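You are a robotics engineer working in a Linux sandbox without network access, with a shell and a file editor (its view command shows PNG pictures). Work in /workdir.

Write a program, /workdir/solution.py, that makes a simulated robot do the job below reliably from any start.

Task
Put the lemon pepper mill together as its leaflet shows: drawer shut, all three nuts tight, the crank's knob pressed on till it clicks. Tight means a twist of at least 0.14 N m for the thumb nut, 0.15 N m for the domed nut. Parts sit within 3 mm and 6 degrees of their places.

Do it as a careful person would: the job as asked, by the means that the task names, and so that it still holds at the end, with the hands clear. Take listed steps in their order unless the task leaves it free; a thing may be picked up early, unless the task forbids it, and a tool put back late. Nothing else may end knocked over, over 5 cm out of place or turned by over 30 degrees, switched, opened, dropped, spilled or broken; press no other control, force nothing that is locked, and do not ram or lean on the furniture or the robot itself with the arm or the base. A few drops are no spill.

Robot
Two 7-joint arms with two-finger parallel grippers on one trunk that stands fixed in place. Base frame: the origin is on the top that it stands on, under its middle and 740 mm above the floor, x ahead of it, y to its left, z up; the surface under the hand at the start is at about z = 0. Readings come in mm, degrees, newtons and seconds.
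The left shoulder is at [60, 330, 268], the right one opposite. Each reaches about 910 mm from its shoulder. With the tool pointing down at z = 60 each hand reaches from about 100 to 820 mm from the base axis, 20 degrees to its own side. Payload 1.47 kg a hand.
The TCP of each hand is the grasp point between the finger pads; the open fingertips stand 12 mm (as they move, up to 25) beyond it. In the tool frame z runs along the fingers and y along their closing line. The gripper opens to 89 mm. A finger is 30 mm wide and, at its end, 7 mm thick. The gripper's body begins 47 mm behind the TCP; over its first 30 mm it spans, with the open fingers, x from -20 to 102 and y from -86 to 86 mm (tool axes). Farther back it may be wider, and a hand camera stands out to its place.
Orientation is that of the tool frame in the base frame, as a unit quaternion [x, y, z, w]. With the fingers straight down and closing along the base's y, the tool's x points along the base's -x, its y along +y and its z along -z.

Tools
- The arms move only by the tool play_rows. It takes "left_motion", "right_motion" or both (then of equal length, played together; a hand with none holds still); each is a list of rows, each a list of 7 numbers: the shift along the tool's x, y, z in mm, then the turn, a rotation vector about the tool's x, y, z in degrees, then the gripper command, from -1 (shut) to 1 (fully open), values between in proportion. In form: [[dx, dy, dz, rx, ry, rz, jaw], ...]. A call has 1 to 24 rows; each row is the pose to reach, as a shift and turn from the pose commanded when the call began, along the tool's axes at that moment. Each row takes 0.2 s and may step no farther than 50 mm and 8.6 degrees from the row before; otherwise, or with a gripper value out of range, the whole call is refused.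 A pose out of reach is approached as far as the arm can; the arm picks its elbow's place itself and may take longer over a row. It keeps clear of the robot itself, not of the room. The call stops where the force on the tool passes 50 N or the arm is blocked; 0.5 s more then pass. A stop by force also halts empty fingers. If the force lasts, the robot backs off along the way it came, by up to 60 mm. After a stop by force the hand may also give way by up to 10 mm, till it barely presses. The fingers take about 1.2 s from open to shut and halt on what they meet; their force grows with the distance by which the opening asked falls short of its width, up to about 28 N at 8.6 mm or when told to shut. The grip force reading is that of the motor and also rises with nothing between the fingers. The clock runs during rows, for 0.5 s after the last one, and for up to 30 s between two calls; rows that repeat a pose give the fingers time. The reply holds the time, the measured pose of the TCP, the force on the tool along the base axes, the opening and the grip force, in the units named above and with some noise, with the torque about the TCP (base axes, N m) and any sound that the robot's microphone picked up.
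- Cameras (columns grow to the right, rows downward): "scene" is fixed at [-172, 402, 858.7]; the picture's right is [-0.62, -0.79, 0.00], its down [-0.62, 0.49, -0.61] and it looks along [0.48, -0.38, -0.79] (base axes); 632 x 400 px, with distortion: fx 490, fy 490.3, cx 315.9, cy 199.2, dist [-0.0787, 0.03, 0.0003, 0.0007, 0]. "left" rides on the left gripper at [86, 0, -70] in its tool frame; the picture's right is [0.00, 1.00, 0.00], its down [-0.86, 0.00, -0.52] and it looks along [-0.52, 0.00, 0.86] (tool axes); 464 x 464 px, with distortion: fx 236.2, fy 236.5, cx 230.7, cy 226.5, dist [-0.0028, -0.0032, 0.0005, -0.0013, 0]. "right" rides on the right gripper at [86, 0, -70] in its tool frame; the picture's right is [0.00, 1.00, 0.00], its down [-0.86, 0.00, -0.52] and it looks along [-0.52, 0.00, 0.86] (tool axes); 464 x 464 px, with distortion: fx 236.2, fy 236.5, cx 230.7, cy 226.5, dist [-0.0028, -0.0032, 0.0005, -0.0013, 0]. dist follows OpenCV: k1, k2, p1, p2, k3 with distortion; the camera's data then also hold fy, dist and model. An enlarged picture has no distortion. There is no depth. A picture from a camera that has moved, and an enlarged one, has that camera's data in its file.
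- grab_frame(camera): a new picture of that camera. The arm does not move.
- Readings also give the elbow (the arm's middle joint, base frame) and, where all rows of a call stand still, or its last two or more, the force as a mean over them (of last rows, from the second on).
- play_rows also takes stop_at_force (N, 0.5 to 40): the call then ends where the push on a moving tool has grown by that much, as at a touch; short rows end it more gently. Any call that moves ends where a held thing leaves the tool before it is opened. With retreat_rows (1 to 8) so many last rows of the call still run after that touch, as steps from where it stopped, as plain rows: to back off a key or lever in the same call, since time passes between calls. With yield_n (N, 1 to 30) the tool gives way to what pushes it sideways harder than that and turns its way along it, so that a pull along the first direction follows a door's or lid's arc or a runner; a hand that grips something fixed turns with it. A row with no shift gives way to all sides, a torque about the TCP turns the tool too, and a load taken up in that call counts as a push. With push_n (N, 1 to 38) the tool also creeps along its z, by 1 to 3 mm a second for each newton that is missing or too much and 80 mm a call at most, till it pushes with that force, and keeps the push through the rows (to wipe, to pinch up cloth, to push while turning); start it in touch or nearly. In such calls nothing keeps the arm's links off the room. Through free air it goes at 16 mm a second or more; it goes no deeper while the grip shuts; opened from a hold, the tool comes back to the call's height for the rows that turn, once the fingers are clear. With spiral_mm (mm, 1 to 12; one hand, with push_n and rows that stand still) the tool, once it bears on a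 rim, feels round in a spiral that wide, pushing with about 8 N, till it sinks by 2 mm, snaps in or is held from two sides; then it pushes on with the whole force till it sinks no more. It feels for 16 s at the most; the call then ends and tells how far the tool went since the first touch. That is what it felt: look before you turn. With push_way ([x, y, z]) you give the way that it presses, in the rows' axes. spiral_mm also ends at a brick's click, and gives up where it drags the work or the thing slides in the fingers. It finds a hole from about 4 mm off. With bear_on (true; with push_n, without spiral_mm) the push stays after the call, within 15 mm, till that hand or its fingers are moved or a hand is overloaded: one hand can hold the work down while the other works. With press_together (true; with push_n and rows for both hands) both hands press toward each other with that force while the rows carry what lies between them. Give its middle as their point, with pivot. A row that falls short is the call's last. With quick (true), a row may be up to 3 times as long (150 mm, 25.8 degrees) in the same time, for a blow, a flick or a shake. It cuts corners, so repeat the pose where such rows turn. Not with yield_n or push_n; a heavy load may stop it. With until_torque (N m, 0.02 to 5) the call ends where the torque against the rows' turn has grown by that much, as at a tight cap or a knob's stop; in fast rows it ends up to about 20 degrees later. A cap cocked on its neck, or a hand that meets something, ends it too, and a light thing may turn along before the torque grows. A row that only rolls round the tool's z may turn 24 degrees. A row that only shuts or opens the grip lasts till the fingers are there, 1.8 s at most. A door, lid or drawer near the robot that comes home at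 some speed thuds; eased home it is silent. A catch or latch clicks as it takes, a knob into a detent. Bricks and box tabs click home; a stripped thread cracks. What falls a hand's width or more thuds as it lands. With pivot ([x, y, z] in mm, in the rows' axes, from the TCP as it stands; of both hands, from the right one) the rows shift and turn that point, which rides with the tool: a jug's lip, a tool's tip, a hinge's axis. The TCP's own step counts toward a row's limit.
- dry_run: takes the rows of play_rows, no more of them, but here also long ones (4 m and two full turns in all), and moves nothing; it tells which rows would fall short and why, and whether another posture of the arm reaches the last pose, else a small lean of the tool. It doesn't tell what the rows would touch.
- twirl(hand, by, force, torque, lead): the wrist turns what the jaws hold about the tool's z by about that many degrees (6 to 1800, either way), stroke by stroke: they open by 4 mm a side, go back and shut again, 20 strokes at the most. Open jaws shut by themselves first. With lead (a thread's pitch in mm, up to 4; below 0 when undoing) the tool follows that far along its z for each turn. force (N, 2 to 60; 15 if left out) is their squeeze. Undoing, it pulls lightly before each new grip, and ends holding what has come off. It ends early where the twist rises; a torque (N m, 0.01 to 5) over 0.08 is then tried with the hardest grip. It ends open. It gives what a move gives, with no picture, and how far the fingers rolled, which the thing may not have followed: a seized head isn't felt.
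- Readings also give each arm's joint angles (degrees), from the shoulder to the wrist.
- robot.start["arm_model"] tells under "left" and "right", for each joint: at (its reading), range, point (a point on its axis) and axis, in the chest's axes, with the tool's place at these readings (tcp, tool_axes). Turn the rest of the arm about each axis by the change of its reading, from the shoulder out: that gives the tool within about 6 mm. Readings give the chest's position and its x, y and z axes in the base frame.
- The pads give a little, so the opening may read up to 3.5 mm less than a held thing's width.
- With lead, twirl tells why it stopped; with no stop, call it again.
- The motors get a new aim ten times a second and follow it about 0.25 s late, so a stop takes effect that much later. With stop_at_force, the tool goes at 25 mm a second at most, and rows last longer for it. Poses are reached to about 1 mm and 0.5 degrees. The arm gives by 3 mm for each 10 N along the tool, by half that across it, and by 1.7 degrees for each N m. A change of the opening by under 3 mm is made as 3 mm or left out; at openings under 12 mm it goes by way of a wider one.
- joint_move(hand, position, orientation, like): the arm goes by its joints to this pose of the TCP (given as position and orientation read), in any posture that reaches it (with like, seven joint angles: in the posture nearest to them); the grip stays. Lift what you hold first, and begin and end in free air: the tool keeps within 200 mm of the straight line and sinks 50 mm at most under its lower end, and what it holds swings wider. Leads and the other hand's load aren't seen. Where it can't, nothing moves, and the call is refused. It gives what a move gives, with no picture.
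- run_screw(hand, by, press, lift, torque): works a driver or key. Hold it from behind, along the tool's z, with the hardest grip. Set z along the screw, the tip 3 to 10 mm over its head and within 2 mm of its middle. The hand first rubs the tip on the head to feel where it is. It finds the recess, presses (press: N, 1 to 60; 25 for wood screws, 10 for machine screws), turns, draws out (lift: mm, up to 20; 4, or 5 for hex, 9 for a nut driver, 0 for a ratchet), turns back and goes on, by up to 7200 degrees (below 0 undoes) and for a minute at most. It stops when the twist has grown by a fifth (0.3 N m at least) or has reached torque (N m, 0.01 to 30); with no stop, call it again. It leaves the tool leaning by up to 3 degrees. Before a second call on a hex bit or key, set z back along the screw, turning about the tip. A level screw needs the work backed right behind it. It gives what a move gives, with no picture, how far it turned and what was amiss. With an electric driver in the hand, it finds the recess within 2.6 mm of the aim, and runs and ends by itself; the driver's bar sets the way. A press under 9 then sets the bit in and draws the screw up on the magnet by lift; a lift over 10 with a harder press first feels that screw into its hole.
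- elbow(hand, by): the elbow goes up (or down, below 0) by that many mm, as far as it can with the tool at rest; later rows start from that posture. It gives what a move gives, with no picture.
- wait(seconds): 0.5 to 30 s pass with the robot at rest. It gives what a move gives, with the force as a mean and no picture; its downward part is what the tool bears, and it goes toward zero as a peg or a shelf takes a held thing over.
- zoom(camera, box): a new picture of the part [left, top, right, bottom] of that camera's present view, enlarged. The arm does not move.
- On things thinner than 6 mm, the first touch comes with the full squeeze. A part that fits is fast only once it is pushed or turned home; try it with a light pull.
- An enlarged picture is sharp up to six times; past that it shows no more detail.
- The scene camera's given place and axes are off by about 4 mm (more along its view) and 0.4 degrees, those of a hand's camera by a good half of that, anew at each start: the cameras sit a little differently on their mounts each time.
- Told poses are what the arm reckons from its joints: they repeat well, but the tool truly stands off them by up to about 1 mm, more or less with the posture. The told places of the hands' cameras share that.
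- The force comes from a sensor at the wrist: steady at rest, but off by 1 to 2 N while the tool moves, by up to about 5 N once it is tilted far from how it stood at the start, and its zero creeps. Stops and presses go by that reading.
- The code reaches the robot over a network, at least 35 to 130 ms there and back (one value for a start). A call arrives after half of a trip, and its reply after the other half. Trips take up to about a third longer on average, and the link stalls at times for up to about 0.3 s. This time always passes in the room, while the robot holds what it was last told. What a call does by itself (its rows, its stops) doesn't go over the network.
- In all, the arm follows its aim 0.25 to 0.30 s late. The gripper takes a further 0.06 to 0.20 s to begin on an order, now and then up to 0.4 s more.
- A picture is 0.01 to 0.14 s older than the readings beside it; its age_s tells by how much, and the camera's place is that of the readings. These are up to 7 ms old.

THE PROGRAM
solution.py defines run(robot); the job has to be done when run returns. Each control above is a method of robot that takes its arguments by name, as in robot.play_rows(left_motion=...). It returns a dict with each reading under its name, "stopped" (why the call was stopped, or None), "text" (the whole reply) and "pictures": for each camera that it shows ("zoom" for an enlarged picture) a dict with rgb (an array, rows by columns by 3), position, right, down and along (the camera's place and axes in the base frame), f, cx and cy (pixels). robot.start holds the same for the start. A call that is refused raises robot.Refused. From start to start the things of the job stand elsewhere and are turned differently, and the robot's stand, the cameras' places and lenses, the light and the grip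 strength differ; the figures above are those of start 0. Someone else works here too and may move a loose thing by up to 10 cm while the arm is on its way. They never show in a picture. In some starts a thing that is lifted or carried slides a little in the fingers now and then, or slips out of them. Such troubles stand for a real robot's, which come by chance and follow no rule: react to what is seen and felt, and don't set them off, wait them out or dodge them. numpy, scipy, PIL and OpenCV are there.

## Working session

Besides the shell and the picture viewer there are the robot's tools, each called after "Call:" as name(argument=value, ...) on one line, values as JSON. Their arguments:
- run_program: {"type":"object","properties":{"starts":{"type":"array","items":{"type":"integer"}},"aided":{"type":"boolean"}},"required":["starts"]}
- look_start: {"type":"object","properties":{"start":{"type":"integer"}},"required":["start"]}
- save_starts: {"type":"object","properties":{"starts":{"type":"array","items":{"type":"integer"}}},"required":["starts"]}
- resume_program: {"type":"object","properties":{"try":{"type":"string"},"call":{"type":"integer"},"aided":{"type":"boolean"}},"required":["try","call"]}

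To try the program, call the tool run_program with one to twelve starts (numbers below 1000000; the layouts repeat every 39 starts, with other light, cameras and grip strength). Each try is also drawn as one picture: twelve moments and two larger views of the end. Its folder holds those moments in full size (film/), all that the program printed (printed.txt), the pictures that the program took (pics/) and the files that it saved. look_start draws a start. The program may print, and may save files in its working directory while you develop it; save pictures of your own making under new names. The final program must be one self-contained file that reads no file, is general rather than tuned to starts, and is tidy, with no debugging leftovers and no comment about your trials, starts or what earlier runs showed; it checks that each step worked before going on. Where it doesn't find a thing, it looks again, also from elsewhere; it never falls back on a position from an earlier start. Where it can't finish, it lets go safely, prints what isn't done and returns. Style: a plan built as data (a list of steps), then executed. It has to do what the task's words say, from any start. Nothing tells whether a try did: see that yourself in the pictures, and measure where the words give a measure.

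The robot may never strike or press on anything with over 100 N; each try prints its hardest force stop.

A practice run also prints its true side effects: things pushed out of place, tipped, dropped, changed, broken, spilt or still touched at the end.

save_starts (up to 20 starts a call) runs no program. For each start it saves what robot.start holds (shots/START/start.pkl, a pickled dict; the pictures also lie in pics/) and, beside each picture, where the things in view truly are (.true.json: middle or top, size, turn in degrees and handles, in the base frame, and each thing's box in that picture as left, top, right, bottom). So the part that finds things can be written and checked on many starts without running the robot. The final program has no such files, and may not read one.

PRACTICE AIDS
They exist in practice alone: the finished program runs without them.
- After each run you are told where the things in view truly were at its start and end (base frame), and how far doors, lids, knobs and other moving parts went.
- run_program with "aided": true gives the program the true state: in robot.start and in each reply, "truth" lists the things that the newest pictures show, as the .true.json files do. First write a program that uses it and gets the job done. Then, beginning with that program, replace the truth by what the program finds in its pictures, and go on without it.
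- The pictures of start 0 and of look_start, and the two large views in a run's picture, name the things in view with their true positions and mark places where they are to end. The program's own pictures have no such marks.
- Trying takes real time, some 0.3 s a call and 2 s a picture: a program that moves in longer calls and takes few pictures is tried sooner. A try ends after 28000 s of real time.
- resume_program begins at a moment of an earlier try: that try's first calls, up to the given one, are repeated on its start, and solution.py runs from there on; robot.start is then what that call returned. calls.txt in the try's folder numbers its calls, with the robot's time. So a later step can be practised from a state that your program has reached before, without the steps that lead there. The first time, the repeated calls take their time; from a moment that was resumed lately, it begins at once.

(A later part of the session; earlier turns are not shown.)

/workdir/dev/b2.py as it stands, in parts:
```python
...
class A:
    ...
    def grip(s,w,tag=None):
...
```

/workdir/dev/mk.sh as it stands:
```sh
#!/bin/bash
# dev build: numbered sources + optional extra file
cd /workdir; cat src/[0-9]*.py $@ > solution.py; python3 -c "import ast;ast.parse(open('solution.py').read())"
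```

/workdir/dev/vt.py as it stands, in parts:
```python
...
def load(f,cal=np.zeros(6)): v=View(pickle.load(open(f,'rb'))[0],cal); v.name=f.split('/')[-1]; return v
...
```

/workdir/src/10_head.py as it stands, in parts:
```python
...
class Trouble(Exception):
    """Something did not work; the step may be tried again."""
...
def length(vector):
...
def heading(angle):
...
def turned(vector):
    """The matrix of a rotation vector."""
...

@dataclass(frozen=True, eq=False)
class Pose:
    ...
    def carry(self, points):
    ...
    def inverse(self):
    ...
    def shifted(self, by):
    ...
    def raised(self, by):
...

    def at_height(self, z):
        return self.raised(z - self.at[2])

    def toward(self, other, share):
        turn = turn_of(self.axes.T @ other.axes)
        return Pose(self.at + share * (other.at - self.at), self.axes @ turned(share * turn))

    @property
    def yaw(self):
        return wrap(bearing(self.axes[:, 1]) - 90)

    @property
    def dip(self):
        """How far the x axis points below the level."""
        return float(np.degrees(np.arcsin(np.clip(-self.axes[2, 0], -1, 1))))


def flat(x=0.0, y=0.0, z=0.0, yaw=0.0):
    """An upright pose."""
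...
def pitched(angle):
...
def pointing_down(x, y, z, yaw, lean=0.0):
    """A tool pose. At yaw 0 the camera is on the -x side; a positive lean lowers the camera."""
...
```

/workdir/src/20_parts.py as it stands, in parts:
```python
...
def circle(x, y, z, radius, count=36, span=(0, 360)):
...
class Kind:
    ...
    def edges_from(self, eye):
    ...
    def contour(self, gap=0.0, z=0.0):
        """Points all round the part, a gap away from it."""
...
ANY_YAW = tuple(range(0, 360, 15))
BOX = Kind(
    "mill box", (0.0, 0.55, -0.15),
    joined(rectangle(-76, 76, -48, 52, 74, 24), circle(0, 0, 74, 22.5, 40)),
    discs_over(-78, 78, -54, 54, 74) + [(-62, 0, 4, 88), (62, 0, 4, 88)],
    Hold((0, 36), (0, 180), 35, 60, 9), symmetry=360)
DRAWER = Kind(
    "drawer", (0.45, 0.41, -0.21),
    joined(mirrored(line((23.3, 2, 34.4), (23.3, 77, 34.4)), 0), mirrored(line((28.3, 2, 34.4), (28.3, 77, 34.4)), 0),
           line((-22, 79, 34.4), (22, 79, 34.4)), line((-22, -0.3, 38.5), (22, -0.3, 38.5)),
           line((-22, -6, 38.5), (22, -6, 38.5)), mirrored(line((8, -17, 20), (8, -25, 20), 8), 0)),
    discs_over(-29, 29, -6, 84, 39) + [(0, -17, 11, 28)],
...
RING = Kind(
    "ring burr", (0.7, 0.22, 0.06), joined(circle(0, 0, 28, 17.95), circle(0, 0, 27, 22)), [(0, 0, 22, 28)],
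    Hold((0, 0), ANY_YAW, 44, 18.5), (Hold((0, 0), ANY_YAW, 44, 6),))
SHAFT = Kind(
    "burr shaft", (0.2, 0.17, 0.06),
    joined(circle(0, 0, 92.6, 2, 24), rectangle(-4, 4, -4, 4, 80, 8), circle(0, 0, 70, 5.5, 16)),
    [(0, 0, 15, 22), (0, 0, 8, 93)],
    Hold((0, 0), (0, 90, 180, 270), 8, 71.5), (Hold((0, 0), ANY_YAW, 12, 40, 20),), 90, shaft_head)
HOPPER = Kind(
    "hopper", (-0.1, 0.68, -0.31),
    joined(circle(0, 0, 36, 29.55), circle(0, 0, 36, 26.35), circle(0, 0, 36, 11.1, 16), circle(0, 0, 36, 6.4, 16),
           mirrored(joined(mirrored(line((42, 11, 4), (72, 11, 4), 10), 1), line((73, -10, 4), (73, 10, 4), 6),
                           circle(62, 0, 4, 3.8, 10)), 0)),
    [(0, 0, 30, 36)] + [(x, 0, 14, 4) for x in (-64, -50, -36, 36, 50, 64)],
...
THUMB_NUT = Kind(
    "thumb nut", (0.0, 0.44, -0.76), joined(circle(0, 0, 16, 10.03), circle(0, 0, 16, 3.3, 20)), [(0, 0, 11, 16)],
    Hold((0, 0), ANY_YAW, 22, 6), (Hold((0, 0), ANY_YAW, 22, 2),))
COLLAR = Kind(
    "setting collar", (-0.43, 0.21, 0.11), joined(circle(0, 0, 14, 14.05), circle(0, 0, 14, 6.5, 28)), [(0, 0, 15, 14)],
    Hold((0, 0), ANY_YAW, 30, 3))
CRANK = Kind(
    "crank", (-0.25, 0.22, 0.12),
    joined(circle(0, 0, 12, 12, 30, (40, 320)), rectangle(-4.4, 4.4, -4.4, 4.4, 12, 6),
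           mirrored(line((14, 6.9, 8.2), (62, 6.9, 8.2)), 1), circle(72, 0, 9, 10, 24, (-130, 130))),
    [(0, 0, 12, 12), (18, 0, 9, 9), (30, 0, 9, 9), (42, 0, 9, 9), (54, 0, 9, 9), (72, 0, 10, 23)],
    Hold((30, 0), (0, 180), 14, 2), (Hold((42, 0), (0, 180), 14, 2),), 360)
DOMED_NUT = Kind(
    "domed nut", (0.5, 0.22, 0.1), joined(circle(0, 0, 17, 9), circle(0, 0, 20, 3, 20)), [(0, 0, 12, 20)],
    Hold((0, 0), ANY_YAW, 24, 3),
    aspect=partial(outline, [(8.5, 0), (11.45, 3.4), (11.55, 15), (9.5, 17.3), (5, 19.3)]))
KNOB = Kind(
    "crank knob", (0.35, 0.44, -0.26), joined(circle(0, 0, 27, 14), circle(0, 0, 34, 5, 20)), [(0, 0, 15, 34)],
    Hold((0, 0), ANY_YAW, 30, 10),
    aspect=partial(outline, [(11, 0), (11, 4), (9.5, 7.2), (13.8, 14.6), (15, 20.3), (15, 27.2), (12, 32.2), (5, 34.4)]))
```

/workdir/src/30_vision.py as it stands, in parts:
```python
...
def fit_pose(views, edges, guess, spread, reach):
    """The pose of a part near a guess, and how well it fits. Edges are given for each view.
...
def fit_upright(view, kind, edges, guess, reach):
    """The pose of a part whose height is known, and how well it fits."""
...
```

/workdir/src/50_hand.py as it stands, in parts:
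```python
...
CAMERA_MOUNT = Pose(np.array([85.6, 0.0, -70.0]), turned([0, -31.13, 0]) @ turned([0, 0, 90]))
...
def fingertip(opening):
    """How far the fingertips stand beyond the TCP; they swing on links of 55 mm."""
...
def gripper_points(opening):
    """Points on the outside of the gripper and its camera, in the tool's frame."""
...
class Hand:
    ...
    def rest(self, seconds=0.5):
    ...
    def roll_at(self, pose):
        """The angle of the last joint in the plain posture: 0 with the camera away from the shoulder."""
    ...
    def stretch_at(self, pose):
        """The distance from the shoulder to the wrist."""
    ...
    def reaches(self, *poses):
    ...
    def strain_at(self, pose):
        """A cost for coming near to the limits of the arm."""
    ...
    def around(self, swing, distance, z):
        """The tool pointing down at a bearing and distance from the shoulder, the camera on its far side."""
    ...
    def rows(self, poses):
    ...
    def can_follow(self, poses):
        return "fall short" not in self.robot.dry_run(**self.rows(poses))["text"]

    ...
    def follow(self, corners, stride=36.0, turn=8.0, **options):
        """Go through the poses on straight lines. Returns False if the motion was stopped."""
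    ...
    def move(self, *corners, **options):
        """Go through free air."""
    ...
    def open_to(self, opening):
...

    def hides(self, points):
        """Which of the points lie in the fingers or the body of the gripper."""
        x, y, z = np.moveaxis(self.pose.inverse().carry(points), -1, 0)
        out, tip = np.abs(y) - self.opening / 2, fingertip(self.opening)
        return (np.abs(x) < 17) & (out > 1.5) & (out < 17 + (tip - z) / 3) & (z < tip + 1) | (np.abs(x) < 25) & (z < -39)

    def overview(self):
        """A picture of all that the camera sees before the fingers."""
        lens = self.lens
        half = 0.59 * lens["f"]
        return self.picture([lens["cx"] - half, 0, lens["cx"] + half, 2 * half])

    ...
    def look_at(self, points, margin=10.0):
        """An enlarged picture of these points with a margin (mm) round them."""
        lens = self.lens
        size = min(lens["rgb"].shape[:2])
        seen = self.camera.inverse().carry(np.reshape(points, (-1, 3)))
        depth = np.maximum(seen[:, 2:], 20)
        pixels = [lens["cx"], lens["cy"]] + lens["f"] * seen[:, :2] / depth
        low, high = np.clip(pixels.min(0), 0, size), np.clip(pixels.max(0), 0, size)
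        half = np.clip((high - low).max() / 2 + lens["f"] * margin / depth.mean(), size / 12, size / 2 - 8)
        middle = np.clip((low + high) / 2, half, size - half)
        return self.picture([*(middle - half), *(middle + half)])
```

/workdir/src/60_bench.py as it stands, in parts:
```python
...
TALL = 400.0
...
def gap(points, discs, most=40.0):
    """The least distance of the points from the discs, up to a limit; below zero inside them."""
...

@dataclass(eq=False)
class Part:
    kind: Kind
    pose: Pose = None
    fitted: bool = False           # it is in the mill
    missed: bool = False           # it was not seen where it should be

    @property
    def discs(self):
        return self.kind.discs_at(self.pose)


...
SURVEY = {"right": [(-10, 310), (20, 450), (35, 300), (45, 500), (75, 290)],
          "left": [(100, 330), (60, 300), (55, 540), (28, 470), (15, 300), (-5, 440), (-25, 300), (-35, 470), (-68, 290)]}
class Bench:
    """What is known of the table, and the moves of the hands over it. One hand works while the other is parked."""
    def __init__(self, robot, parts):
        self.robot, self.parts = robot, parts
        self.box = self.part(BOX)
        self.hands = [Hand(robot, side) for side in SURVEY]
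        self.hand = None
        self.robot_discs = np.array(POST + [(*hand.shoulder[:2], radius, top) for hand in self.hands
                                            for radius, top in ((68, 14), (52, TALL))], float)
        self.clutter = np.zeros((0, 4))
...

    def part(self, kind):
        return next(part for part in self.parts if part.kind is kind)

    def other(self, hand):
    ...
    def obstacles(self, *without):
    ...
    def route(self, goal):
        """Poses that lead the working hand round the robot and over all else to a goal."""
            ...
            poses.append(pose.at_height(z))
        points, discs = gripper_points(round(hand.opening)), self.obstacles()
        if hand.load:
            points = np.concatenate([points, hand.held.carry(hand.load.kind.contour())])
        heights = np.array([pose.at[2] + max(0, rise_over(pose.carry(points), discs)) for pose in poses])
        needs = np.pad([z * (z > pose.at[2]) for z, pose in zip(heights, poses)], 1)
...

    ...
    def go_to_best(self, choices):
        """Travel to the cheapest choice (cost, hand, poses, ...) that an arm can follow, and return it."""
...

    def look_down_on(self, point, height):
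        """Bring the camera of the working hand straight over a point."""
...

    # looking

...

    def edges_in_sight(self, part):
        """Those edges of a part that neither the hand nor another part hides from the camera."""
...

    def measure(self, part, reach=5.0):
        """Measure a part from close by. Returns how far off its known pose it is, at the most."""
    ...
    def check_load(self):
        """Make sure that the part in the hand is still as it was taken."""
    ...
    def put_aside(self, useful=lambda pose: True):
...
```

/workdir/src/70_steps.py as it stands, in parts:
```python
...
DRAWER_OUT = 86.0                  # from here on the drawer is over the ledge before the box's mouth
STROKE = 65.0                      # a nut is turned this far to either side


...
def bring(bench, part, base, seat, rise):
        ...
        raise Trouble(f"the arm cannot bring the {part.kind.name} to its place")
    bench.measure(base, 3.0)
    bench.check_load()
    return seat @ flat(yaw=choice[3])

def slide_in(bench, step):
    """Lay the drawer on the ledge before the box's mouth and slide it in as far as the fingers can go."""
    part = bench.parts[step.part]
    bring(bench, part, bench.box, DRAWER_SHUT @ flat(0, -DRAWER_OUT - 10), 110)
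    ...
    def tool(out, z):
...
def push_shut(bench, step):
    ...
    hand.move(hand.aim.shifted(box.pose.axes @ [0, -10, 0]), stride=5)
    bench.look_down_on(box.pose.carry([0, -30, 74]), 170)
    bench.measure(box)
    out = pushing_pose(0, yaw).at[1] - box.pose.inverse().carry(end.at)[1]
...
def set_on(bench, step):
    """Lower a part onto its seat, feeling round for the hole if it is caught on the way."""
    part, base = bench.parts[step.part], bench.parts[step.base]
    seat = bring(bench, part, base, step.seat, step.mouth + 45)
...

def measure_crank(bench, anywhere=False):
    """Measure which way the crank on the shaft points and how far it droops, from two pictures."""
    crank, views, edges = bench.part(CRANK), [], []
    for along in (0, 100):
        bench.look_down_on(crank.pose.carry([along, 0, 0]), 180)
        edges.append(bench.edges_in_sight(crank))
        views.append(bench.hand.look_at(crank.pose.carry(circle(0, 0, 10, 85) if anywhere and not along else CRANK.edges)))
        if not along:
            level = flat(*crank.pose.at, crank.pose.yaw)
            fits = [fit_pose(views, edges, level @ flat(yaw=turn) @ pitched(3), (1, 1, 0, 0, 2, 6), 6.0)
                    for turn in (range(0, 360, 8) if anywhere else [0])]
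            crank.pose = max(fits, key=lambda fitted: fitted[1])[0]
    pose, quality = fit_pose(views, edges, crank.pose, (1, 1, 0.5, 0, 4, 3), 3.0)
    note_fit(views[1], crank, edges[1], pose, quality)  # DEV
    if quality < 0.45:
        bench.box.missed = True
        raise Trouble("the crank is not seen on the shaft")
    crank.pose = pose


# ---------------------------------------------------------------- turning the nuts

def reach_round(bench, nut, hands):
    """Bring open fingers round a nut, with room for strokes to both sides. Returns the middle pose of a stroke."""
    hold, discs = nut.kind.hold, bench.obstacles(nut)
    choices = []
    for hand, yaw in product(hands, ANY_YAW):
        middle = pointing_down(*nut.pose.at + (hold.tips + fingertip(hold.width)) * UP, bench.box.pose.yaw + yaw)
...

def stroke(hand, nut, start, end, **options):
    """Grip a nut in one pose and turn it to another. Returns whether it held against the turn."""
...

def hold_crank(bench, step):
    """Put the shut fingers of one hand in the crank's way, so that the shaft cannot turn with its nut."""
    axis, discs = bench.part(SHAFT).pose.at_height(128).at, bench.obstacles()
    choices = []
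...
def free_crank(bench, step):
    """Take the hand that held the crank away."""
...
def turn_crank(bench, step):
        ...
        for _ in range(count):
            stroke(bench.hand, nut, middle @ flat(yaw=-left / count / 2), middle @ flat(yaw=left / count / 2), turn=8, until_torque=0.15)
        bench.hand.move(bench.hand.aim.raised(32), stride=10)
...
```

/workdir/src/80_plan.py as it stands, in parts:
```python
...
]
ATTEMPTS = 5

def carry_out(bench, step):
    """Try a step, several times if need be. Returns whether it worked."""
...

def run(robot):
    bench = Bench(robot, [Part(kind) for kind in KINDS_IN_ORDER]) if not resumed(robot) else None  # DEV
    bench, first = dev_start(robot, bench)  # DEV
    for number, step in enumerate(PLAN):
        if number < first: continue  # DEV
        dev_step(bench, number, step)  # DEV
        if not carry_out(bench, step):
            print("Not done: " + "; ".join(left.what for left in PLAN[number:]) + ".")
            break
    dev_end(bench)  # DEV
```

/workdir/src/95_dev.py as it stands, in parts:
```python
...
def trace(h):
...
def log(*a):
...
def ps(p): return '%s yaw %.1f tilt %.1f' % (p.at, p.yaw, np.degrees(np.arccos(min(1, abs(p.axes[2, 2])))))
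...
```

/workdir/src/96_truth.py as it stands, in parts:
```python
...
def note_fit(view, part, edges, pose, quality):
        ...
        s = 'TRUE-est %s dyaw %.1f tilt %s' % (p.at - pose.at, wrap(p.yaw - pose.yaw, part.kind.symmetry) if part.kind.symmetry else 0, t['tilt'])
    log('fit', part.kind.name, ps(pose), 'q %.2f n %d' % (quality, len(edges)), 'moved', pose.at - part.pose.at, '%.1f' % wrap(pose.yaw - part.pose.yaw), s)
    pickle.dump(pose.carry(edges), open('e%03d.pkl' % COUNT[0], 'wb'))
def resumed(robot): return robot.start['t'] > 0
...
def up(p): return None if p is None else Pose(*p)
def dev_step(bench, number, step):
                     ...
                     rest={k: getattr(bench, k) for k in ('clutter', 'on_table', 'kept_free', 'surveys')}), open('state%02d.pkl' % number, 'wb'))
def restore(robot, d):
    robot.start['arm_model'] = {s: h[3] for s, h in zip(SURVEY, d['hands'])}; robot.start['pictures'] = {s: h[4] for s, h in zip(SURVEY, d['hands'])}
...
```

```bash
cd /workdir; cat > dev/ed.py <<'E'
class F:
    def __init__(s,n):
        import glob; s.p=glob.glob('/workdir/src/%s*'%n)[0]; s.t=open(s.p).read()
    def __enter__(s): return s
    def __exit__(s,a,*r):
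        if a is None: open(s.p,'w').write(s.t)
    def rep(s,a,b,n=1):
        assert s.t.count(a)>=1 and (n is None or s.t.count(a)==n),(s.p,s.t.count(a),a); s.t=s.t.replace(a,b)
    def span(s,a,b,new):
        i=s.t.index(a); j=s.t.index(b,i+1) if b else len(s.t); s.t=s.t[:i]+new+s.t[j:]
E
python3 - <<'E'
import sys; sys.path.insert(0,'dev'); from ed import F
with F('50') as f:
    f.span('    @property\n    def camera','    def overview','''    def hides(self, points):
        """Which of the points, in the tool's frame, lie in the fingers or the body of the gripper."""
        x, y, z = np.moveaxis(points, -1, 0)
        out, tip = np.abs(y) - self.opening / 2, fingertip(self.opening)
        return (np.abs(x) < 17) & (out > 1.5) & (out < 17 + (tip - z) / 3) & (z < tip + 1) | (np.abs(x) < 25) & (z < -39)

''')
    f.rep('seen = self.camera.inverse()','seen = (self.pose @ CAMERA_MOUNT).inverse()')
    f.rep('''        return "fall short" not in self.robot.dry_run(**self.rows(poses))["text"]''','''        verdict = self.robot.dry_run(**self.rows(poses))["text"]
        if "fall short" in verdict: log('DRY', self.side, len(poses), ps(poses[-1]), 'stretch %.0f roll %.0f' % (self.stretch_at(poses[-1]), self.roll_at(poses[-1])), verdict.replace('\\n', ' | '))  # DEV
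        return "fall short" not in verdict''')
    f.rep('''    # reach
''','''    def twist(self):
        """The torque that resists a clockwise turn, as a mean of some readings."""
        readings = [self.torque[2]]
        for _ in range(2):
            self.rest()
            readings.append(self.torque[2])
        return float(np.mean(readings))

    # reach

    def shape(self):
        """Points on the outside of the gripper and of what it holds, in the tool's frame."""
        points = gripper_points(round(self.opening))
        return np.concatenate([points, self.held.carry(self.load.kind.contour())]) if self.load else points
''')
with F('60') as f:
    f.rep('''class Part:
    kind: Kind''','''class Part:
    name: str
    kind: Kind''')
    f.rep('self.box = self.part(BOX)','self.box = self.part("box")')
    f.rep('''    def part(self, kind):
        return next(part for part in self.parts if part.kind is kind)''','''    def part(self, name):
        return next(part for part in self.parts if part.name == name)''')
    f.rep('''        points, discs = gripper_points(round(hand.opening)), self.obstacles()
        if hand.load:
            points = np.concatenate([points, hand.held.carry(hand.load.kind.contour())])
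''','''        points, discs = hand.shape(), self.obstacles()
''')
    f.span('    def look_down_on','    # looking','')
    f.span('    def edges_in_sight','    def measure(','''    def hidden(self, points, tool, parts):
        """Which of the points the camera cannot see from a pose of the working hand, past it and past these parts."""
        hand, camera = self.hand, tool @ CAMERA_MOUNT
        sight = points[:, None] + np.linspace(0.015, 0.85, 60)[:, None] * (camera.at - points[:, None])
        seen = camera.inverse().carry(points)
        hidden = hand.hides(tool.inverse().carry(sight)).any(1) | (np.abs(seen[:, :2]) > 0.9 * seen[:, 2:]).any(1)
        for part in parts:
            pose = tool @ hand.held if part is hand.load else part.pose
            x, y, z = np.moveaxis(pose.inverse().carry(sight), -1, 0)[..., None]
            middle_x, middle_y, radius, top = np.array(part.kind.discs).T
            hidden |= ((np.hypot(x - middle_x, y - middle_y) < radius + 1) & (z > -1) & (z < top)).any((1, 2))
        return hidden

    def look_from(self, poses, part):
        """Bring the working hand to that of the poses which gives the best view of a part."""
        hand, discs, shape = self.hand, self.obstacles(), self.hand.shape()
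        edges = part.pose.carry(part.kind.edges[::6, 0])
        points = np.concatenate([edges + 5 * heading(way) for way in range(0, 360, 90)])

        def cost(pose):
            return (hand.strain_at(pose) + length(pose.at - hand.aim.at) / 100
                    + length(pose.carry(CAMERA_MOUNT.at) - points.mean(0)) / 50
                    + 20 * self.hidden(points, pose, [hand.load] if hand.load else []).mean())

        if not self.go_to_best([(cost(pose), hand, [pose]) for pose in poses
                                if hand.reaches(pose) and gap(pose.carry(shape), discs) > 12]):
            raise Trouble(f"the camera cannot be brought over the {part.name}")

    def sight(self, part, reach=5.0):
        """The pose of a part near its known one, from a close picture; None if it is not seen there."""
        hand, guesses = self.hand, []
        if hand.load:
            hand.load.pose = hand.pose @ hand.held
        others = [other for other in self.parts if other.pose and other is not part]
        for twist in (0, -18, 18, -36, 36) if part.kind is SHAFT else (0,):
            guess = part.pose @ flat(yaw=twist)
            edges = part.kind.edges_from((guess.inverse() @ hand.pose @ CAMERA_MOUNT).at)
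            hidden = self.hidden(guess.carry(edges[:, 0]), hand.pose, others)
            guesses.append((edges[~hidden] if hidden.mean() < 0.8 else edges, guess))
        view = hand.look_at(part.pose.carry(guesses[0][0]), 6 + reach)
        fits = [fit_upright(view, part.kind, edges, guess, reach) for edges, guess in guesses]
        pose, quality = max(fits, key=lambda fitted: fitted[1])
        note_fit(view, part, guesses[[f[0] for f in fits].index(pose)][0], pose, quality)  # DEV
        return pose if quality > 0.55 else None

''')
    f.rep('''@dataclass(eq=False)
class Part:''','''def viewpoints(part, yaws=ANY_YAW[::2]):
    """Tool poses from which the camera looks down at a part, more or less steeply."""
    middle = part.pose.carry(part.kind.edges[:, 0].mean(0))
    return [pointing_down(*middle, yaw) @ flat(*turned([0, -slant, 0]) @ [0, 0, -distance] - CAMERA_MOUNT.at)
            for yaw, slant, distance in product(yaws, (24, 17, 10, 3), (135, 175, 220, 280))]


@dataclass(eq=False)
class Part:''')
    f.t=f.t.replace('part.kind.name','part.name')
with F('70') as f:
    f.t=f.t.replace('bench.parts[step.part]','bench.part(step.part)').replace('bench.parts[step.base]','bench.part(step.base)').replace('.kind.name','.name').replace('bench.part(CRANK)','bench.part("crank")').replace('bench.part(SHAFT)','bench.part("shaft")')
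    f.rep('''    bench.measure(base, 3.0)
    bench.check_load()
''','''    bench.look_from([bench.hand.aim, *viewpoints(base, [bench.hand.aim.yaw])], base)
    bench.measure(base, 3.0)
    bench.hand.move(*bench.route(choice[2][0]))
    bench.check_load()
''')
    f.rep('''    bench.look_down_on(box.pose.carry([0, -30, 74]), 170)
''','''    bench.look_from(viewpoints(box, [hand.aim.yaw]), box)
''')
    f.span('def measure_crank','    pose, quality = fit_pose(views, edges, crank.pose','''def measure_crank(bench, anywhere=False):
    """Measure which way the crank on the shaft points and how far it droops, from both of its sides."""
    crank, hand, views, edges = bench.part("crank"), bench.hand, [], []
    on_top = [part for part in (bench.part("domed nut"), bench.part("knob")) if part.fitted]
    if anywhere:
        sweep = Part(crank.name, replace(CRANK, edges=circle(0, 0, 10, 82, 72)), flat(*crank.pose.at))
        bench.look_from(viewpoints(sweep), sweep)
        view = hand.look_at(sweep.pose.carry(sweep.kind.edges))
        arm = CRANK.edges[CRANK.edges[:, 0, 0] > 20]
        crank.pose = max((fit_pose([view], [arm], sweep.pose @ flat(yaw=turn) @ pitched(3), (1, 1, 0, 0, 2, 6), 6.0)
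                          for turn in range(0, 360, 6)), key=lambda fitted: fitted[1])[0]
    yaws = [crank.pose.yaw + turn for turn in (0, 45, 90, 135, 180, 225, 270, 315)]
    for side in (-50, 50):
        bench.look_from([pose.shifted(side * crank.pose.axes[:, 1]) for pose in viewpoints(crank, yaws)], crank)
        edges.append(CRANK.edges[~bench.hidden(crank.pose.carry(CRANK.edges[:, 0]), hand.pose, on_top)])
        views.append(hand.look_at(crank.pose.carry(CRANK.edges)))
        yaws = [hand.aim.yaw]
''')
    f.rep('(1, 1, 0.5, 0, 4, 3), 3.0)','(1, 1, 0.5, 0, 4, 4), 5.0)')
    f.span('def stroke(','def hold_crank','''def grip(hand, nut):
    hand.open_to(0)
    if abs(hand.opening - nut.kind.hold.width + 2) > 4:
        raise Trouble(f"the fingers did not close on the {nut.name} as they should")


def stroke(hand, nut, start, end, turn=13):
    """Grip a nut in one pose and turn it to another. Returns whether it began to resist."""
    hand.move(start, turn=23)
    grip(hand, nut)
    free = hand.follow([end], turn=turn, until_torque=0.07)
    if not free and "torque" not in hand.stopped:
        raise Trouble(f"turning the {nut.name} was stopped: {hand.stopped}")
    hand.open_to(nut.kind.hold.width + 8)
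    return not free


def wrench(hand, nut, start, torque):
    """Grip a nut and turn it in small steps till it resists with a torque. Returns the most that was measured."""
    hand.move(start, turn=23)
    idle, most = hand.twist(), 0.0
    grip(hand, nut)
    for turn in np.arange(4, 2 * STROKE - 20, 4):
        hand.follow([start @ flat(yaw=turn)], turn=2.1)
        if hand.torque[2] - idle > 0.6 * torque:
            most = max(most, hand.twist() - idle)
        if most > torque:
            break
    log('wrench', nut.name, turn, most, idle)  # DEV
    hand.open_to(nut.kind.hold.width + 8)
    return most


def tighten(bench, step):
    """Run a nut down in quick strokes till it is snug, then turn it on till it holds well over its torque."""
    nut, seat = bench.part(step.part), bench.part(step.base).pose @ step.seat
    middle = reach_round(bench, nut, [hand for hand in bench.hands if hand is not bench.helper])
    hand = bench.hand
    for _ in range(32):
        sink = min(2 * STROKE / 360 * THREAD_PITCH, nut.pose.at[2] - seat.at[2])
        start, end = middle @ flat(yaw=-STROKE), middle @ flat(0, 0, sink, STROKE)
        if stroke(hand, nut, start, end) and wrench(hand, nut, start, 1.35 * step.torque) > 1.12 * step.torque:
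            break
        middle, nut.pose = middle.raised(-sink), nut.pose.raised(-sink)
    else:
        raise Trouble(f"the {nut.name} does not come tight")
    hand.move(hand.aim.raised(32), stride=10)
    nut.pose = nut.pose.at_height(seat.at[2])
    if bench.measure(nut, 3.0) > 2:
        raise Trouble(f"the {nut.name} is not down on its seat")


''')
    f.rep('''STROKE = 65.0                      # a nut is turned this far to either side
''','')
    f.rep('''turning the nuts

''','''turning the nuts

STROKE = 65.0                      # a nut is turned this far to either side
THREAD_PITCH = 1.0


''')
    f.rep('''middle @ flat(yaw=left / count / 2), turn=8, until_torque=0.15)''','''middle @ flat(yaw=left / count / 2), 8)''')
    f.t+='''

def stand_back(bench, step):
    """Put down what is still held, and take the hands away from the work."""
    if bench.hand.load:
        bench.put_aside()
    free_crank(bench, step)
    hand = bench.hand
    hand.move(*bench.route(hand.around(hand.outward * 20, 330, TALL)))
'''
with F('80') as f:
    f.span('@dataclass','ATTEMPTS = 5','''PARTS = {"box": BOX, "hopper": HOPPER, "drawer": DRAWER, "crank": CRANK, "ring burr": RING,
         "first thumb nut": THUMB_NUT, "second thumb nut": THUMB_NUT, "knob": KNOB, "domed nut": DOMED_NUT,
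         "collar": COLLAR, "shaft": SHAFT}


@dataclass(frozen=True)
class Step:
    what: str
    action: object
    part: str = None
    base: str = "box"
    seat: Pose = None              # where the part comes to rest, in the frame of the base
    mouth: float = 0.0             # how far above its seat the part first meets the mill
    torque: float = 0.0


PLAN = [
    Step("find the parts", look_round),
    Step("make room round the box", make_room),
    Step("slide the drawer in", slide_in, "drawer"),
    Step("push the drawer shut", push_shut, "drawer"),
    Step("set the ring burr in", set_on, "ring burr", "box", flat(0, 0, 56), mouth=18),
    Step("set the shaft in", set_on, "shaft", "box", flat(0, 0, 56), mouth=28),
    Step("set the hopper on", set_on, "hopper", "box", flat(0, 0, 74), mouth=75),
    Step("set the first thumb nut on", set_on, "first thumb nut", "box", flat(62, 0, 84), mouth=4),
    Step("tighten the first thumb nut", tighten, "first thumb nut", "box", flat(62, 0, 78), torque=0.14),
    Step("set the second thumb nut on", set_on, "second thumb nut", "box", flat(-62, 0, 84), mouth=4),
    Step("tighten the second thumb nut", tighten, "second thumb nut", "box", flat(-62, 0, 78), torque=0.14),
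    Step("set the collar on", set_on, "collar", "shaft", flat(0, 0, 54), mouth=39),
    Step("set the crank on", set_on, "crank", "shaft", flat(0, 0, 70), mouth=23),
    Step("set the domed nut on", set_on, "domed nut", "shaft", flat(0, 0, 87.5), mouth=5),
    Step("hold the crank", hold_crank),
    Step("tighten the domed nut", tighten, "domed nut", "shaft", flat(0, 0, 81.7), torque=0.15),
    Step("free the crank", free_crank),
    Step("turn the crank along the box", turn_crank, "domed nut"),
    Step("set the knob on", set_on, "knob", "crank", flat(72, 0, 9), mouth=14),
    Step("press the knob on", press_on, "knob"),
    Step("level the crank", level_crank, "knob", "crank", flat(72, 0, 9)),
]
LAST_STEP = Step("take the hands away", stand_back)
''')
    f.span('def run(',None,'''def run(robot):
    first, bench = dev_start(robot)  # DEV
    bench = Bench(robot, [Part(name, kind) for name, kind in PARTS.items()])
    dev_restore(bench, first)  # DEV
    for number, step in enumerate(PLAN):
        if number < first: continue  # DEV
        if dev_step(bench, number, step): return  # DEV
        if not carry_out(bench, step):
            print("Not done: " + "; ".join(left.what for left in PLAN[number:]) + ".")
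            break
    carry_out(bench, LAST_STEP)
'''.replace('first, bench = dev','first = dev'))
with F('96') as f:
    f.rep("log('fit', part.kind.name","log('fit', part.name")
    f.span('def restore',None,'''    return number >= STOP_AT
STOP_AT = 99
def dev_start(robot):
    if not resumed(robot): return 0
    d = pickle.load(open('/workdir/dev/resume.pkl', 'rb'))
    robot.start['arm_model'] = {s: h[3] for s, h in zip(SURVEY, d['hands'])}; robot.start['pictures'] = {s: h[4] for s, h in zip(SURVEY, d['hands'])}
    return d['number']
def dev_restore(bench, first):
    if not first: return
    d = pickle.load(open('/workdir/dev/resume.pkl', 'rb'))
    for part, (p, f) in zip(bench.parts, d['parts']): part.pose, part.fitted = up(p), f
    for h, v in zip(bench.hands, d['hands']): h.mount_error, h.table_tone, h.jaw = v[:3]
    bench.hand = None if d['hand'] is None else bench.hands[d['hand']]; bench.helper = None if d['helper'] is None else bench.hands[d['helper']]
    for k, v in d['rest'].items(): setattr(bench, k, v)
''')
E
dev/mk.sh; cat > dev/rs.sh <<'E'
#!/bin/bash
# prepare a resume: rs.sh rundir step
cd /workdir; d=$(ls -d runs/$1* | tail -1); cp $d/state$(printf %02d $2).pkl dev/resume.pkl
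t=$(grep "^## STEP $2 " $d/trace.txt | sed -E 's/.*t: ([0-9.]+).*/\1/'); echo $d; grep " $t s" $d/calls.txt
E
chmod +x dev/rs.sh; dev/rs.sh 031 12; sed -n 100,124p runs/031_start37/trace.txt | cut -c1-200
```

```text
runs/031_start37
577 849.6 s wait
## find thumb nut [(0.83, [254.0, -143.0], 0)]
## find crank knob [(1.05, [421.0, -77.0], 0)]
## find domed nut [(0.85, [375.0, -26.0], 0)]
## find setting collar [(1.02, [152.0, -14.0], 0)]
## find burr shaft [(0.75, [290.0, 277.0], -32), (0.46, [289.0, -351.0], 29)]
t: 162.2 r rest<dev_step [283.1  50.4 190.3] yaw 128.4 F [ 0.1 -0.1  0. ] T [0.02 0.02 0.  ] w 88.8 j [ 26  -4  33 127   2  56 109] 
## STEP 1 make room round the box t: 162.2 cpu 10
## site [289.58  42.53   0.  ] yaw -92.1 tilt 0.0 from [289.58  42.53   0.  ] yaw -92.1 tilt 0.0 270 []
t: 163.4 r rest<dev_step [283.1  50.4 190.3] yaw 128.4 F [ 0.1 -0.2 -0.1] T [0.03 0.03 0.  ] w 88.8 j [ 26  -4  33 127   2  56 109] 
## STEP 2 slide the drawer in t: 163.4 cpu 10
t: 167.2 r follow<move<travel<go_to_best [ 94.9 175.3  74.4] yaw 142.8 F [ 0.1 -0.6  0.3] T [0.08 0.03 0.  ] w 88.8 j [ 48  25  40 119 -23  44 139] 
## take drawer right (0, 19) lean 0 cost 2.3
t: 168.4 r open_to<take<bring<slide_in [ 94.9 175.3  74.5] yaw 142.8 F [-0.1 -0.2  0.2] T [0.04 0.   0.01] w 72.9 j [ 48  25  40 119 -23  44 139] 
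t: 169.5 r rest<sight<measure<take [ 94.9 175.3  74.5] yaw 142.8 F [ 0.  -0.3  0.3] T [0.04 0.   0.  ] w 72.9 j [ 48  25  40 119 -23  44 139] 
PIC v022_sight
## fit drawer [109.16 164.43   0.  ] yaw 53.0 tilt 0.0 q 0.89 n 128 moved [-0.9   0.01  0.  ] 0.2 TRUE-est [-1.    0.12  0.  ] dyaw 0.0 tilt 0
t: 170.4 r follow<move<take<bring [ 93.4 175.7  74.4] yaw 142.8 F [-0.1 -0.2  0.3] T [0.03 0.   0.  ] w 72.9 j [ 48  25  40 119 -23  44 139] 
t: 173.2 r follow<feel<take<bring [ 93.9 175.7  31. ] yaw 142.8 F [-0.1 -0.5  0.3] T [0.07 0.   0.  ] w 72.9 j [ 52  30  36 119 -28  39 143] 
t: 174.1 r follow<move<settle<take [ 94.  175.7  30. ] yaw 142.8 F [ 0.1 -0.3  0.3] T [0.05 0.03 0.01] w 72.9 j [ 52  30  36 119 -28  39 143] 
t: 176.1 r open_to<take<bring<slide_in [ 94.  175.7  30.1] yaw 142.8 F [ 0.1 -0.3  0.6] T [0.03 0.03 0.01] w 56.4 j [ 52  30  36 119 -28  39 143] 
t: 177.2 r rest<sight<measure<take [ 94.  175.7  30.1] yaw 142.8 F [ 0.  -0.4  0.5] T [0.04 0.   0.01] w 56.4 j [ 52  30  36 119 -28  39 143] 
PIC v023_sight
## fit drawer [109.26 164.34   0.  ] yaw 53.1 tilt 0.0 q 0.79 n 104 moved [ 0.1  -0.08  0.  ] 0.2 TRUE-est [-1.1   0.21  0.  ] dyaw -0.1 tilt 0
t: 178.4 r follow<move<take<bring [ 93.8 175.8  44.9] yaw 142.8 F [ 0.  -0.2 -0.5] T [0.02 0.   0.  ] w 56.4 j [ 51  28  37 119 -26  40 141] 
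## TROUBLE slide the drawer in the arm cannot bring the drawer to its place
```

Call:
run_program(starts=[37,47,62,45], aided=true)

```text
start 37: the program ran to its end; ended at 1680 s after 1304 calls; force stops 0; side effects: none; picture: runs/032_start37/film.png
truly, at the start (base frame, mm): mill box middle [289.0, 43.0, 44.0], turned -92.0 degrees; mill drawer middle [85.0, 182.0, 20.0], turned 53.0 degrees; ring burr middle [371.0, 348.0, 14.0], turned -160.0 degrees; burr shaft middle [289.0, 277.0, 46.0], turned 37.0 degrees; copper hopper middle [378.0, 224.0, 18.0], turned 83.0 degrees; setting collar middle [151.0, -14.0, 7.0], turned 61.0 degrees; crank middle [145.0, -102.0, 12.0], turned -15.0 degrees; thumb nut middle [253.0, -143.0, 8.0], turned 49.0 degrees; thumb nut middle [245.0, -75.0, 8.0], turned 145.0 degrees; domed nut middle [375.0, -27.0, 10.0], turned 98.0 degrees; crank knob middle [421.0, -78.0, 17.0], turned -57.0 degrees; leaflet middle [565.0, 43.0, 133.0], turned -90.0 degrees; juice glass middle [300.0, -360.0, 31.0], turned -90.0 degrees
truly, at the end (base frame, mm): mill box middle [287.0, 43.0, 44.0], turned -92.0 degrees; mill drawer middle [269.0, 45.0, 28.0], turned -92.0 degrees; ring burr middle [288.0, 43.0, 70.0], turned -128.0 degrees; burr shaft middle [288.0, 42.0, 103.0], turned -14.0 degrees; copper hopper middle [288.0, 43.0, 92.0], turned 87.0 degrees; setting collar middle [288.0, 42.0, 117.0], turned 55.0 degrees; crank middle [287.0, 7.0, 136.0], turned -92.0 degrees; thumb nut middle [285.0, -19.0, 86.0], turned 3.0 degrees; thumb nut middle [290.0, 105.0, 86.0], turned 131.0 degrees; domed nut middle [288.0, 42.0, 147.0], turned -81.0 degrees; crank knob middle [286.0, -30.0, 150.0],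 turned 60.0 degrees
Trying to slide the drawer in: the arm cannot bring the drawer to its place.
Trying to slide the drawer in: the drawer has slipped in the fingers.
Trying to tighten the domed nut: the domed nut is not down on its seat.
Trying to tighten the domed nut: the domed nut is not down on its seat.
Trying to turn the crank along the box: the crank does not come round.
Trying to turn the crank along the box: the crank does not come round.

start 47: the program ran to its end; ended at 1073 s after 776 calls; force stops 0; side effects: none; picture: runs/032_start47/film.png
truly, at the start (base frame, mm): mill box middle [351.0, 58.0, 44.0], turned 107.0 degrees; mill drawer middle [212.0, 181.0, 20.0], turned 174.0 degrees; ring burr middle [98.0, 74.0, 14.0], turned 122.0 degrees; burr shaft middle [179.0, 358.0, 46.0], turned 118.0 degrees; copper hopper middle [351.0, 245.0, 18.0], turned -85.0 degrees; setting collar middle [127.0, -88.0, 7.0], turned 65.0 degrees; crank middle [354.0, -123.0, 12.0], turned -129.0 degrees; thumb nut middle [31.0, 119.0, 8.0], turned -47.0 degrees; thumb nut middle [273.0, -68.0, 8.0], turned -149.0 degrees; domed nut middle [108.0, 0.0, 10.0], turned -73.0 degrees; crank knob middle [238.0, 6.0, 17.0], turned -61.0 degrees; leaflet middle [559.0, 83.0, 133.0], turned -93.0 degrees; juice glass middle [300.0, -360.0, 31.0], turned -90.0 degrees
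truly, at the end (base frame, mm): mill box middle [351.0, 56.0, 44.0], turned 152.0 degrees; mill drawer middle [359.0, 72.0, 28.0], turned 152.0 degrees; ring burr middle [351.0, 57.0, 70.0], turned 80.0 degrees; burr shaft middle [351.0, 58.0, 102.0], turned 151.0 degrees; copper hopper middle [351.0, 57.0, 92.0], turned -28.0 degrees; setting collar middle [351.0, 57.0, 117.0], turned 37.0 degrees; crank middle [338.0, -146.0, 12.0], turned -131.0 degrees; thumb nut middle [296.0, 86.0, 86.0], turned -131.0 degrees; thumb nut middle [405.0, 27.0, 86.0], turned 165.0 degrees; domed nut middle [108.0, 0.0, 10.0], turned -73.0 degrees; crank knob middle [191.0, -74.0, 17.0], turned -58.0 degrees
Trying to set the crank on: the arm cannot bring the crank to its place.
Trying to set the crank on: the arm cannot bring the crank to its place.
Trying to set the crank on: the arm cannot bring the crank to its place.
Trying to set the crank on: the arm cannot bring the crank to its place.
Trying to set the crank on: the arm cannot bring the crank to its place.
Not done: set the crank on; set the domed nut on; hold the crank; tighten the domed nut; free the crank; turn the crank along the box; set the knob on; press the knob on; level the crank.

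start 62: the program ran to its end; ended at 814 s after 592 calls; force stops 0; side effects: none; picture: runs/032_start62/film.png
truly, at the start (base frame, mm): mill box middle [342.0, -38.0, 44.0], turned -118.0 degrees; mill drawer middle [171.0, 209.0, 20.0], turned -120.0 degrees; ring burr middle [326.0, 318.0, 14.0], turned -178.0 degrees; burr shaft middle [383.0, 321.0, 46.0], turned 86.0 degrees; copper hopper middle [350.0, 180.0, 18.0], turned 171.0 degrees; setting collar middle [232.0, -221.0, 7.0], turned 105.0 degrees; crank middle [143.0, -18.0, 12.0], turned 158.0 degrees; thumb nut middle [150.0, -321.0, 8.0], turned 111.0 degrees; thumb nut middle [352.0, 99.0, 8.0], turned 169.0 degrees; domed nut middle [286.0, -172.0, 10.0], turned -153.0 degrees; crank knob middle [162.0, -143.0, 17.0], turned -155.0 degrees; leaflet middle [560.0, 112.0, 133.0], turned -90.0 degrees; juice glass middle [300.0, -360.0, 31.0], turned -90.0 degrees
truly, at the end (base frame, mm): mill box middle [340.0, -38.0, 44.0], turned -119.0 degrees; mill drawer middle [325.0, -28.0, 28.0], turned -119.0 degrees; ring burr middle [340.0, -38.0, 70.0], turned -102.0 degrees; burr shaft middle [340.0, -38.0, 102.0], turned 60.0 degrees; copper hopper middle [341.0, -38.0, 92.0], turned -119.0 degrees; setting collar middle [232.0, -221.0, 7.0], turned 105.0 degrees; crank middle [143.0, -18.0, 12.0], turned 158.0 degrees; thumb nut middle [150.0, -321.0, 8.0], turned 111.0 degrees; thumb nut middle [310.0, -92.0, 86.0], turned -37.0 degrees; domed nut middle [286.0, -172.0, 10.0], turned -153.0 degrees; crank knob middle [162.0, -143.0, 17.0], turned -155.0 degrees
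Trying to slide the drawer in: the drawer has slipped in the fingers.
Trying to slide the drawer in: the drawer has slipped in the fingers.
Trying to slide the drawer in: the drawer has slipped in the fingers.
Trying to set the shaft in: the left hand was stopped: stopped in row 5 (left hand): the held thing left the tool; the commanded pose is now the measured one.
Trying to set the shaft in: the shaft has slipped in the fingers.
Trying to set the hopper on: the hopper has slipped in the fingers.
Trying to set the second thumb nut on: no hand can get at the second thumb nut.
Trying to set the second thumb nut on: no hand can get at the second thumb nut.
Trying to set the second thumb nut on: no hand can get at the second thumb nut.
Trying to set the second thumb nut on: no hand can get at the second thumb nut.
Trying to set the second thumb nut on: no hand can get at the second thumb nut.
Not done: set the second thumb nut on; tighten the second thumb nut; set the collar on; set the crank on; set the domed nut on; hold the crank; tighten the domed nut; free the crank; turn the crank along the box; set the knob on; press the knob on; level the crank.

start 45: the program ran to its end; ended at 450 s after 320 calls; force stops 0; side effects: none; picture: runs/032_start45/film.png
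truly, at the start (base frame, mm): mill box middle [392.0, 175.0, 44.0], turned 93.0 degrees; mill drawer middle [159.0, 448.0, 20.0], turned 132.0 degrees; ring burr middle [312.0, 386.0, 14.0], turned 46.0 degrees; burr shaft middle [329.0, 508.0, 46.0], turned 63.0 degrees; copper hopper middle [567.0, 446.0, 18.0], turned -30.0 degrees; setting collar middle [457.0, 47.0, 7.0], turned 66.0 degrees; crank middle [283.0, 221.0, 12.0], turned 98.0 degrees; thumb nut middle [153.0, 265.0, 8.0], turned 9.0 degrees; thumb nut middle [221.0, -72.0, 8.0], turned 177.0 degrees; domed nut middle [376.0, -93.0, 10.0], turned -94.0 degrees; crank knob middle [361.0, 49.0, 17.0], turned -76.0 degrees; leaflet middle [613.0, 144.0, 133.0], turned -89.0 degrees; juice glass middle [350.0, -210.0, 31.0], turned -90.0 degrees
truly, at the end (base frame, mm): mill box middle [394.0, 145.0, 44.0], turned 153.0 degrees; mill drawer middle [185.0, 98.0, 20.0], turned 153.0 degrees; ring burr middle [312.0, 386.0, 14.0], turned 46.0 degrees; burr shaft middle [329.0, 508.0, 46.0], turned 63.0 degrees; copper hopper middle [567.0, 446.0, 18.0], turned -30.0 degrees; setting collar middle [457.0, 47.0, 7.0], turned 66.0 degrees; crank middle [283.0, 221.0, 12.0], turned 98.0 degrees; thumb nut middle [153.0, 265.0, 8.0], turned 9.0 degrees; thumb nut middle [221.0, -72.0, 8.0], turned 177.0 degrees; domed nut middle [376.0, -93.0, 10.0], turned -94.0 degrees; crank knob middle [361.0, 49.0, 17.0], turned -76.0 degrees
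Trying to slide the drawer in: there is no free place for the drawer.
Trying to slide the drawer in: the drawer is not where it was.
Trying to slide the drawer in: the drawer is not where it was.
Trying to slide the drawer in: the drawer is not where it was.
Trying to slide the drawer in: the drawer does not go into the box's mouth.
Not done: slide the drawer in; push the drawer shut; set the ring burr in; set the shaft in; set the hopper on; set the first thumb nut on; tighten the first thumb nut; set the second thumb nut on; tighten the second thumb nut; set the collar on; set the crank on; set the domed nut on; hold the crank; tighten the domed nut; free the crank; turn the crank along the box; set the knob on; press the knob on; level the crank.
```

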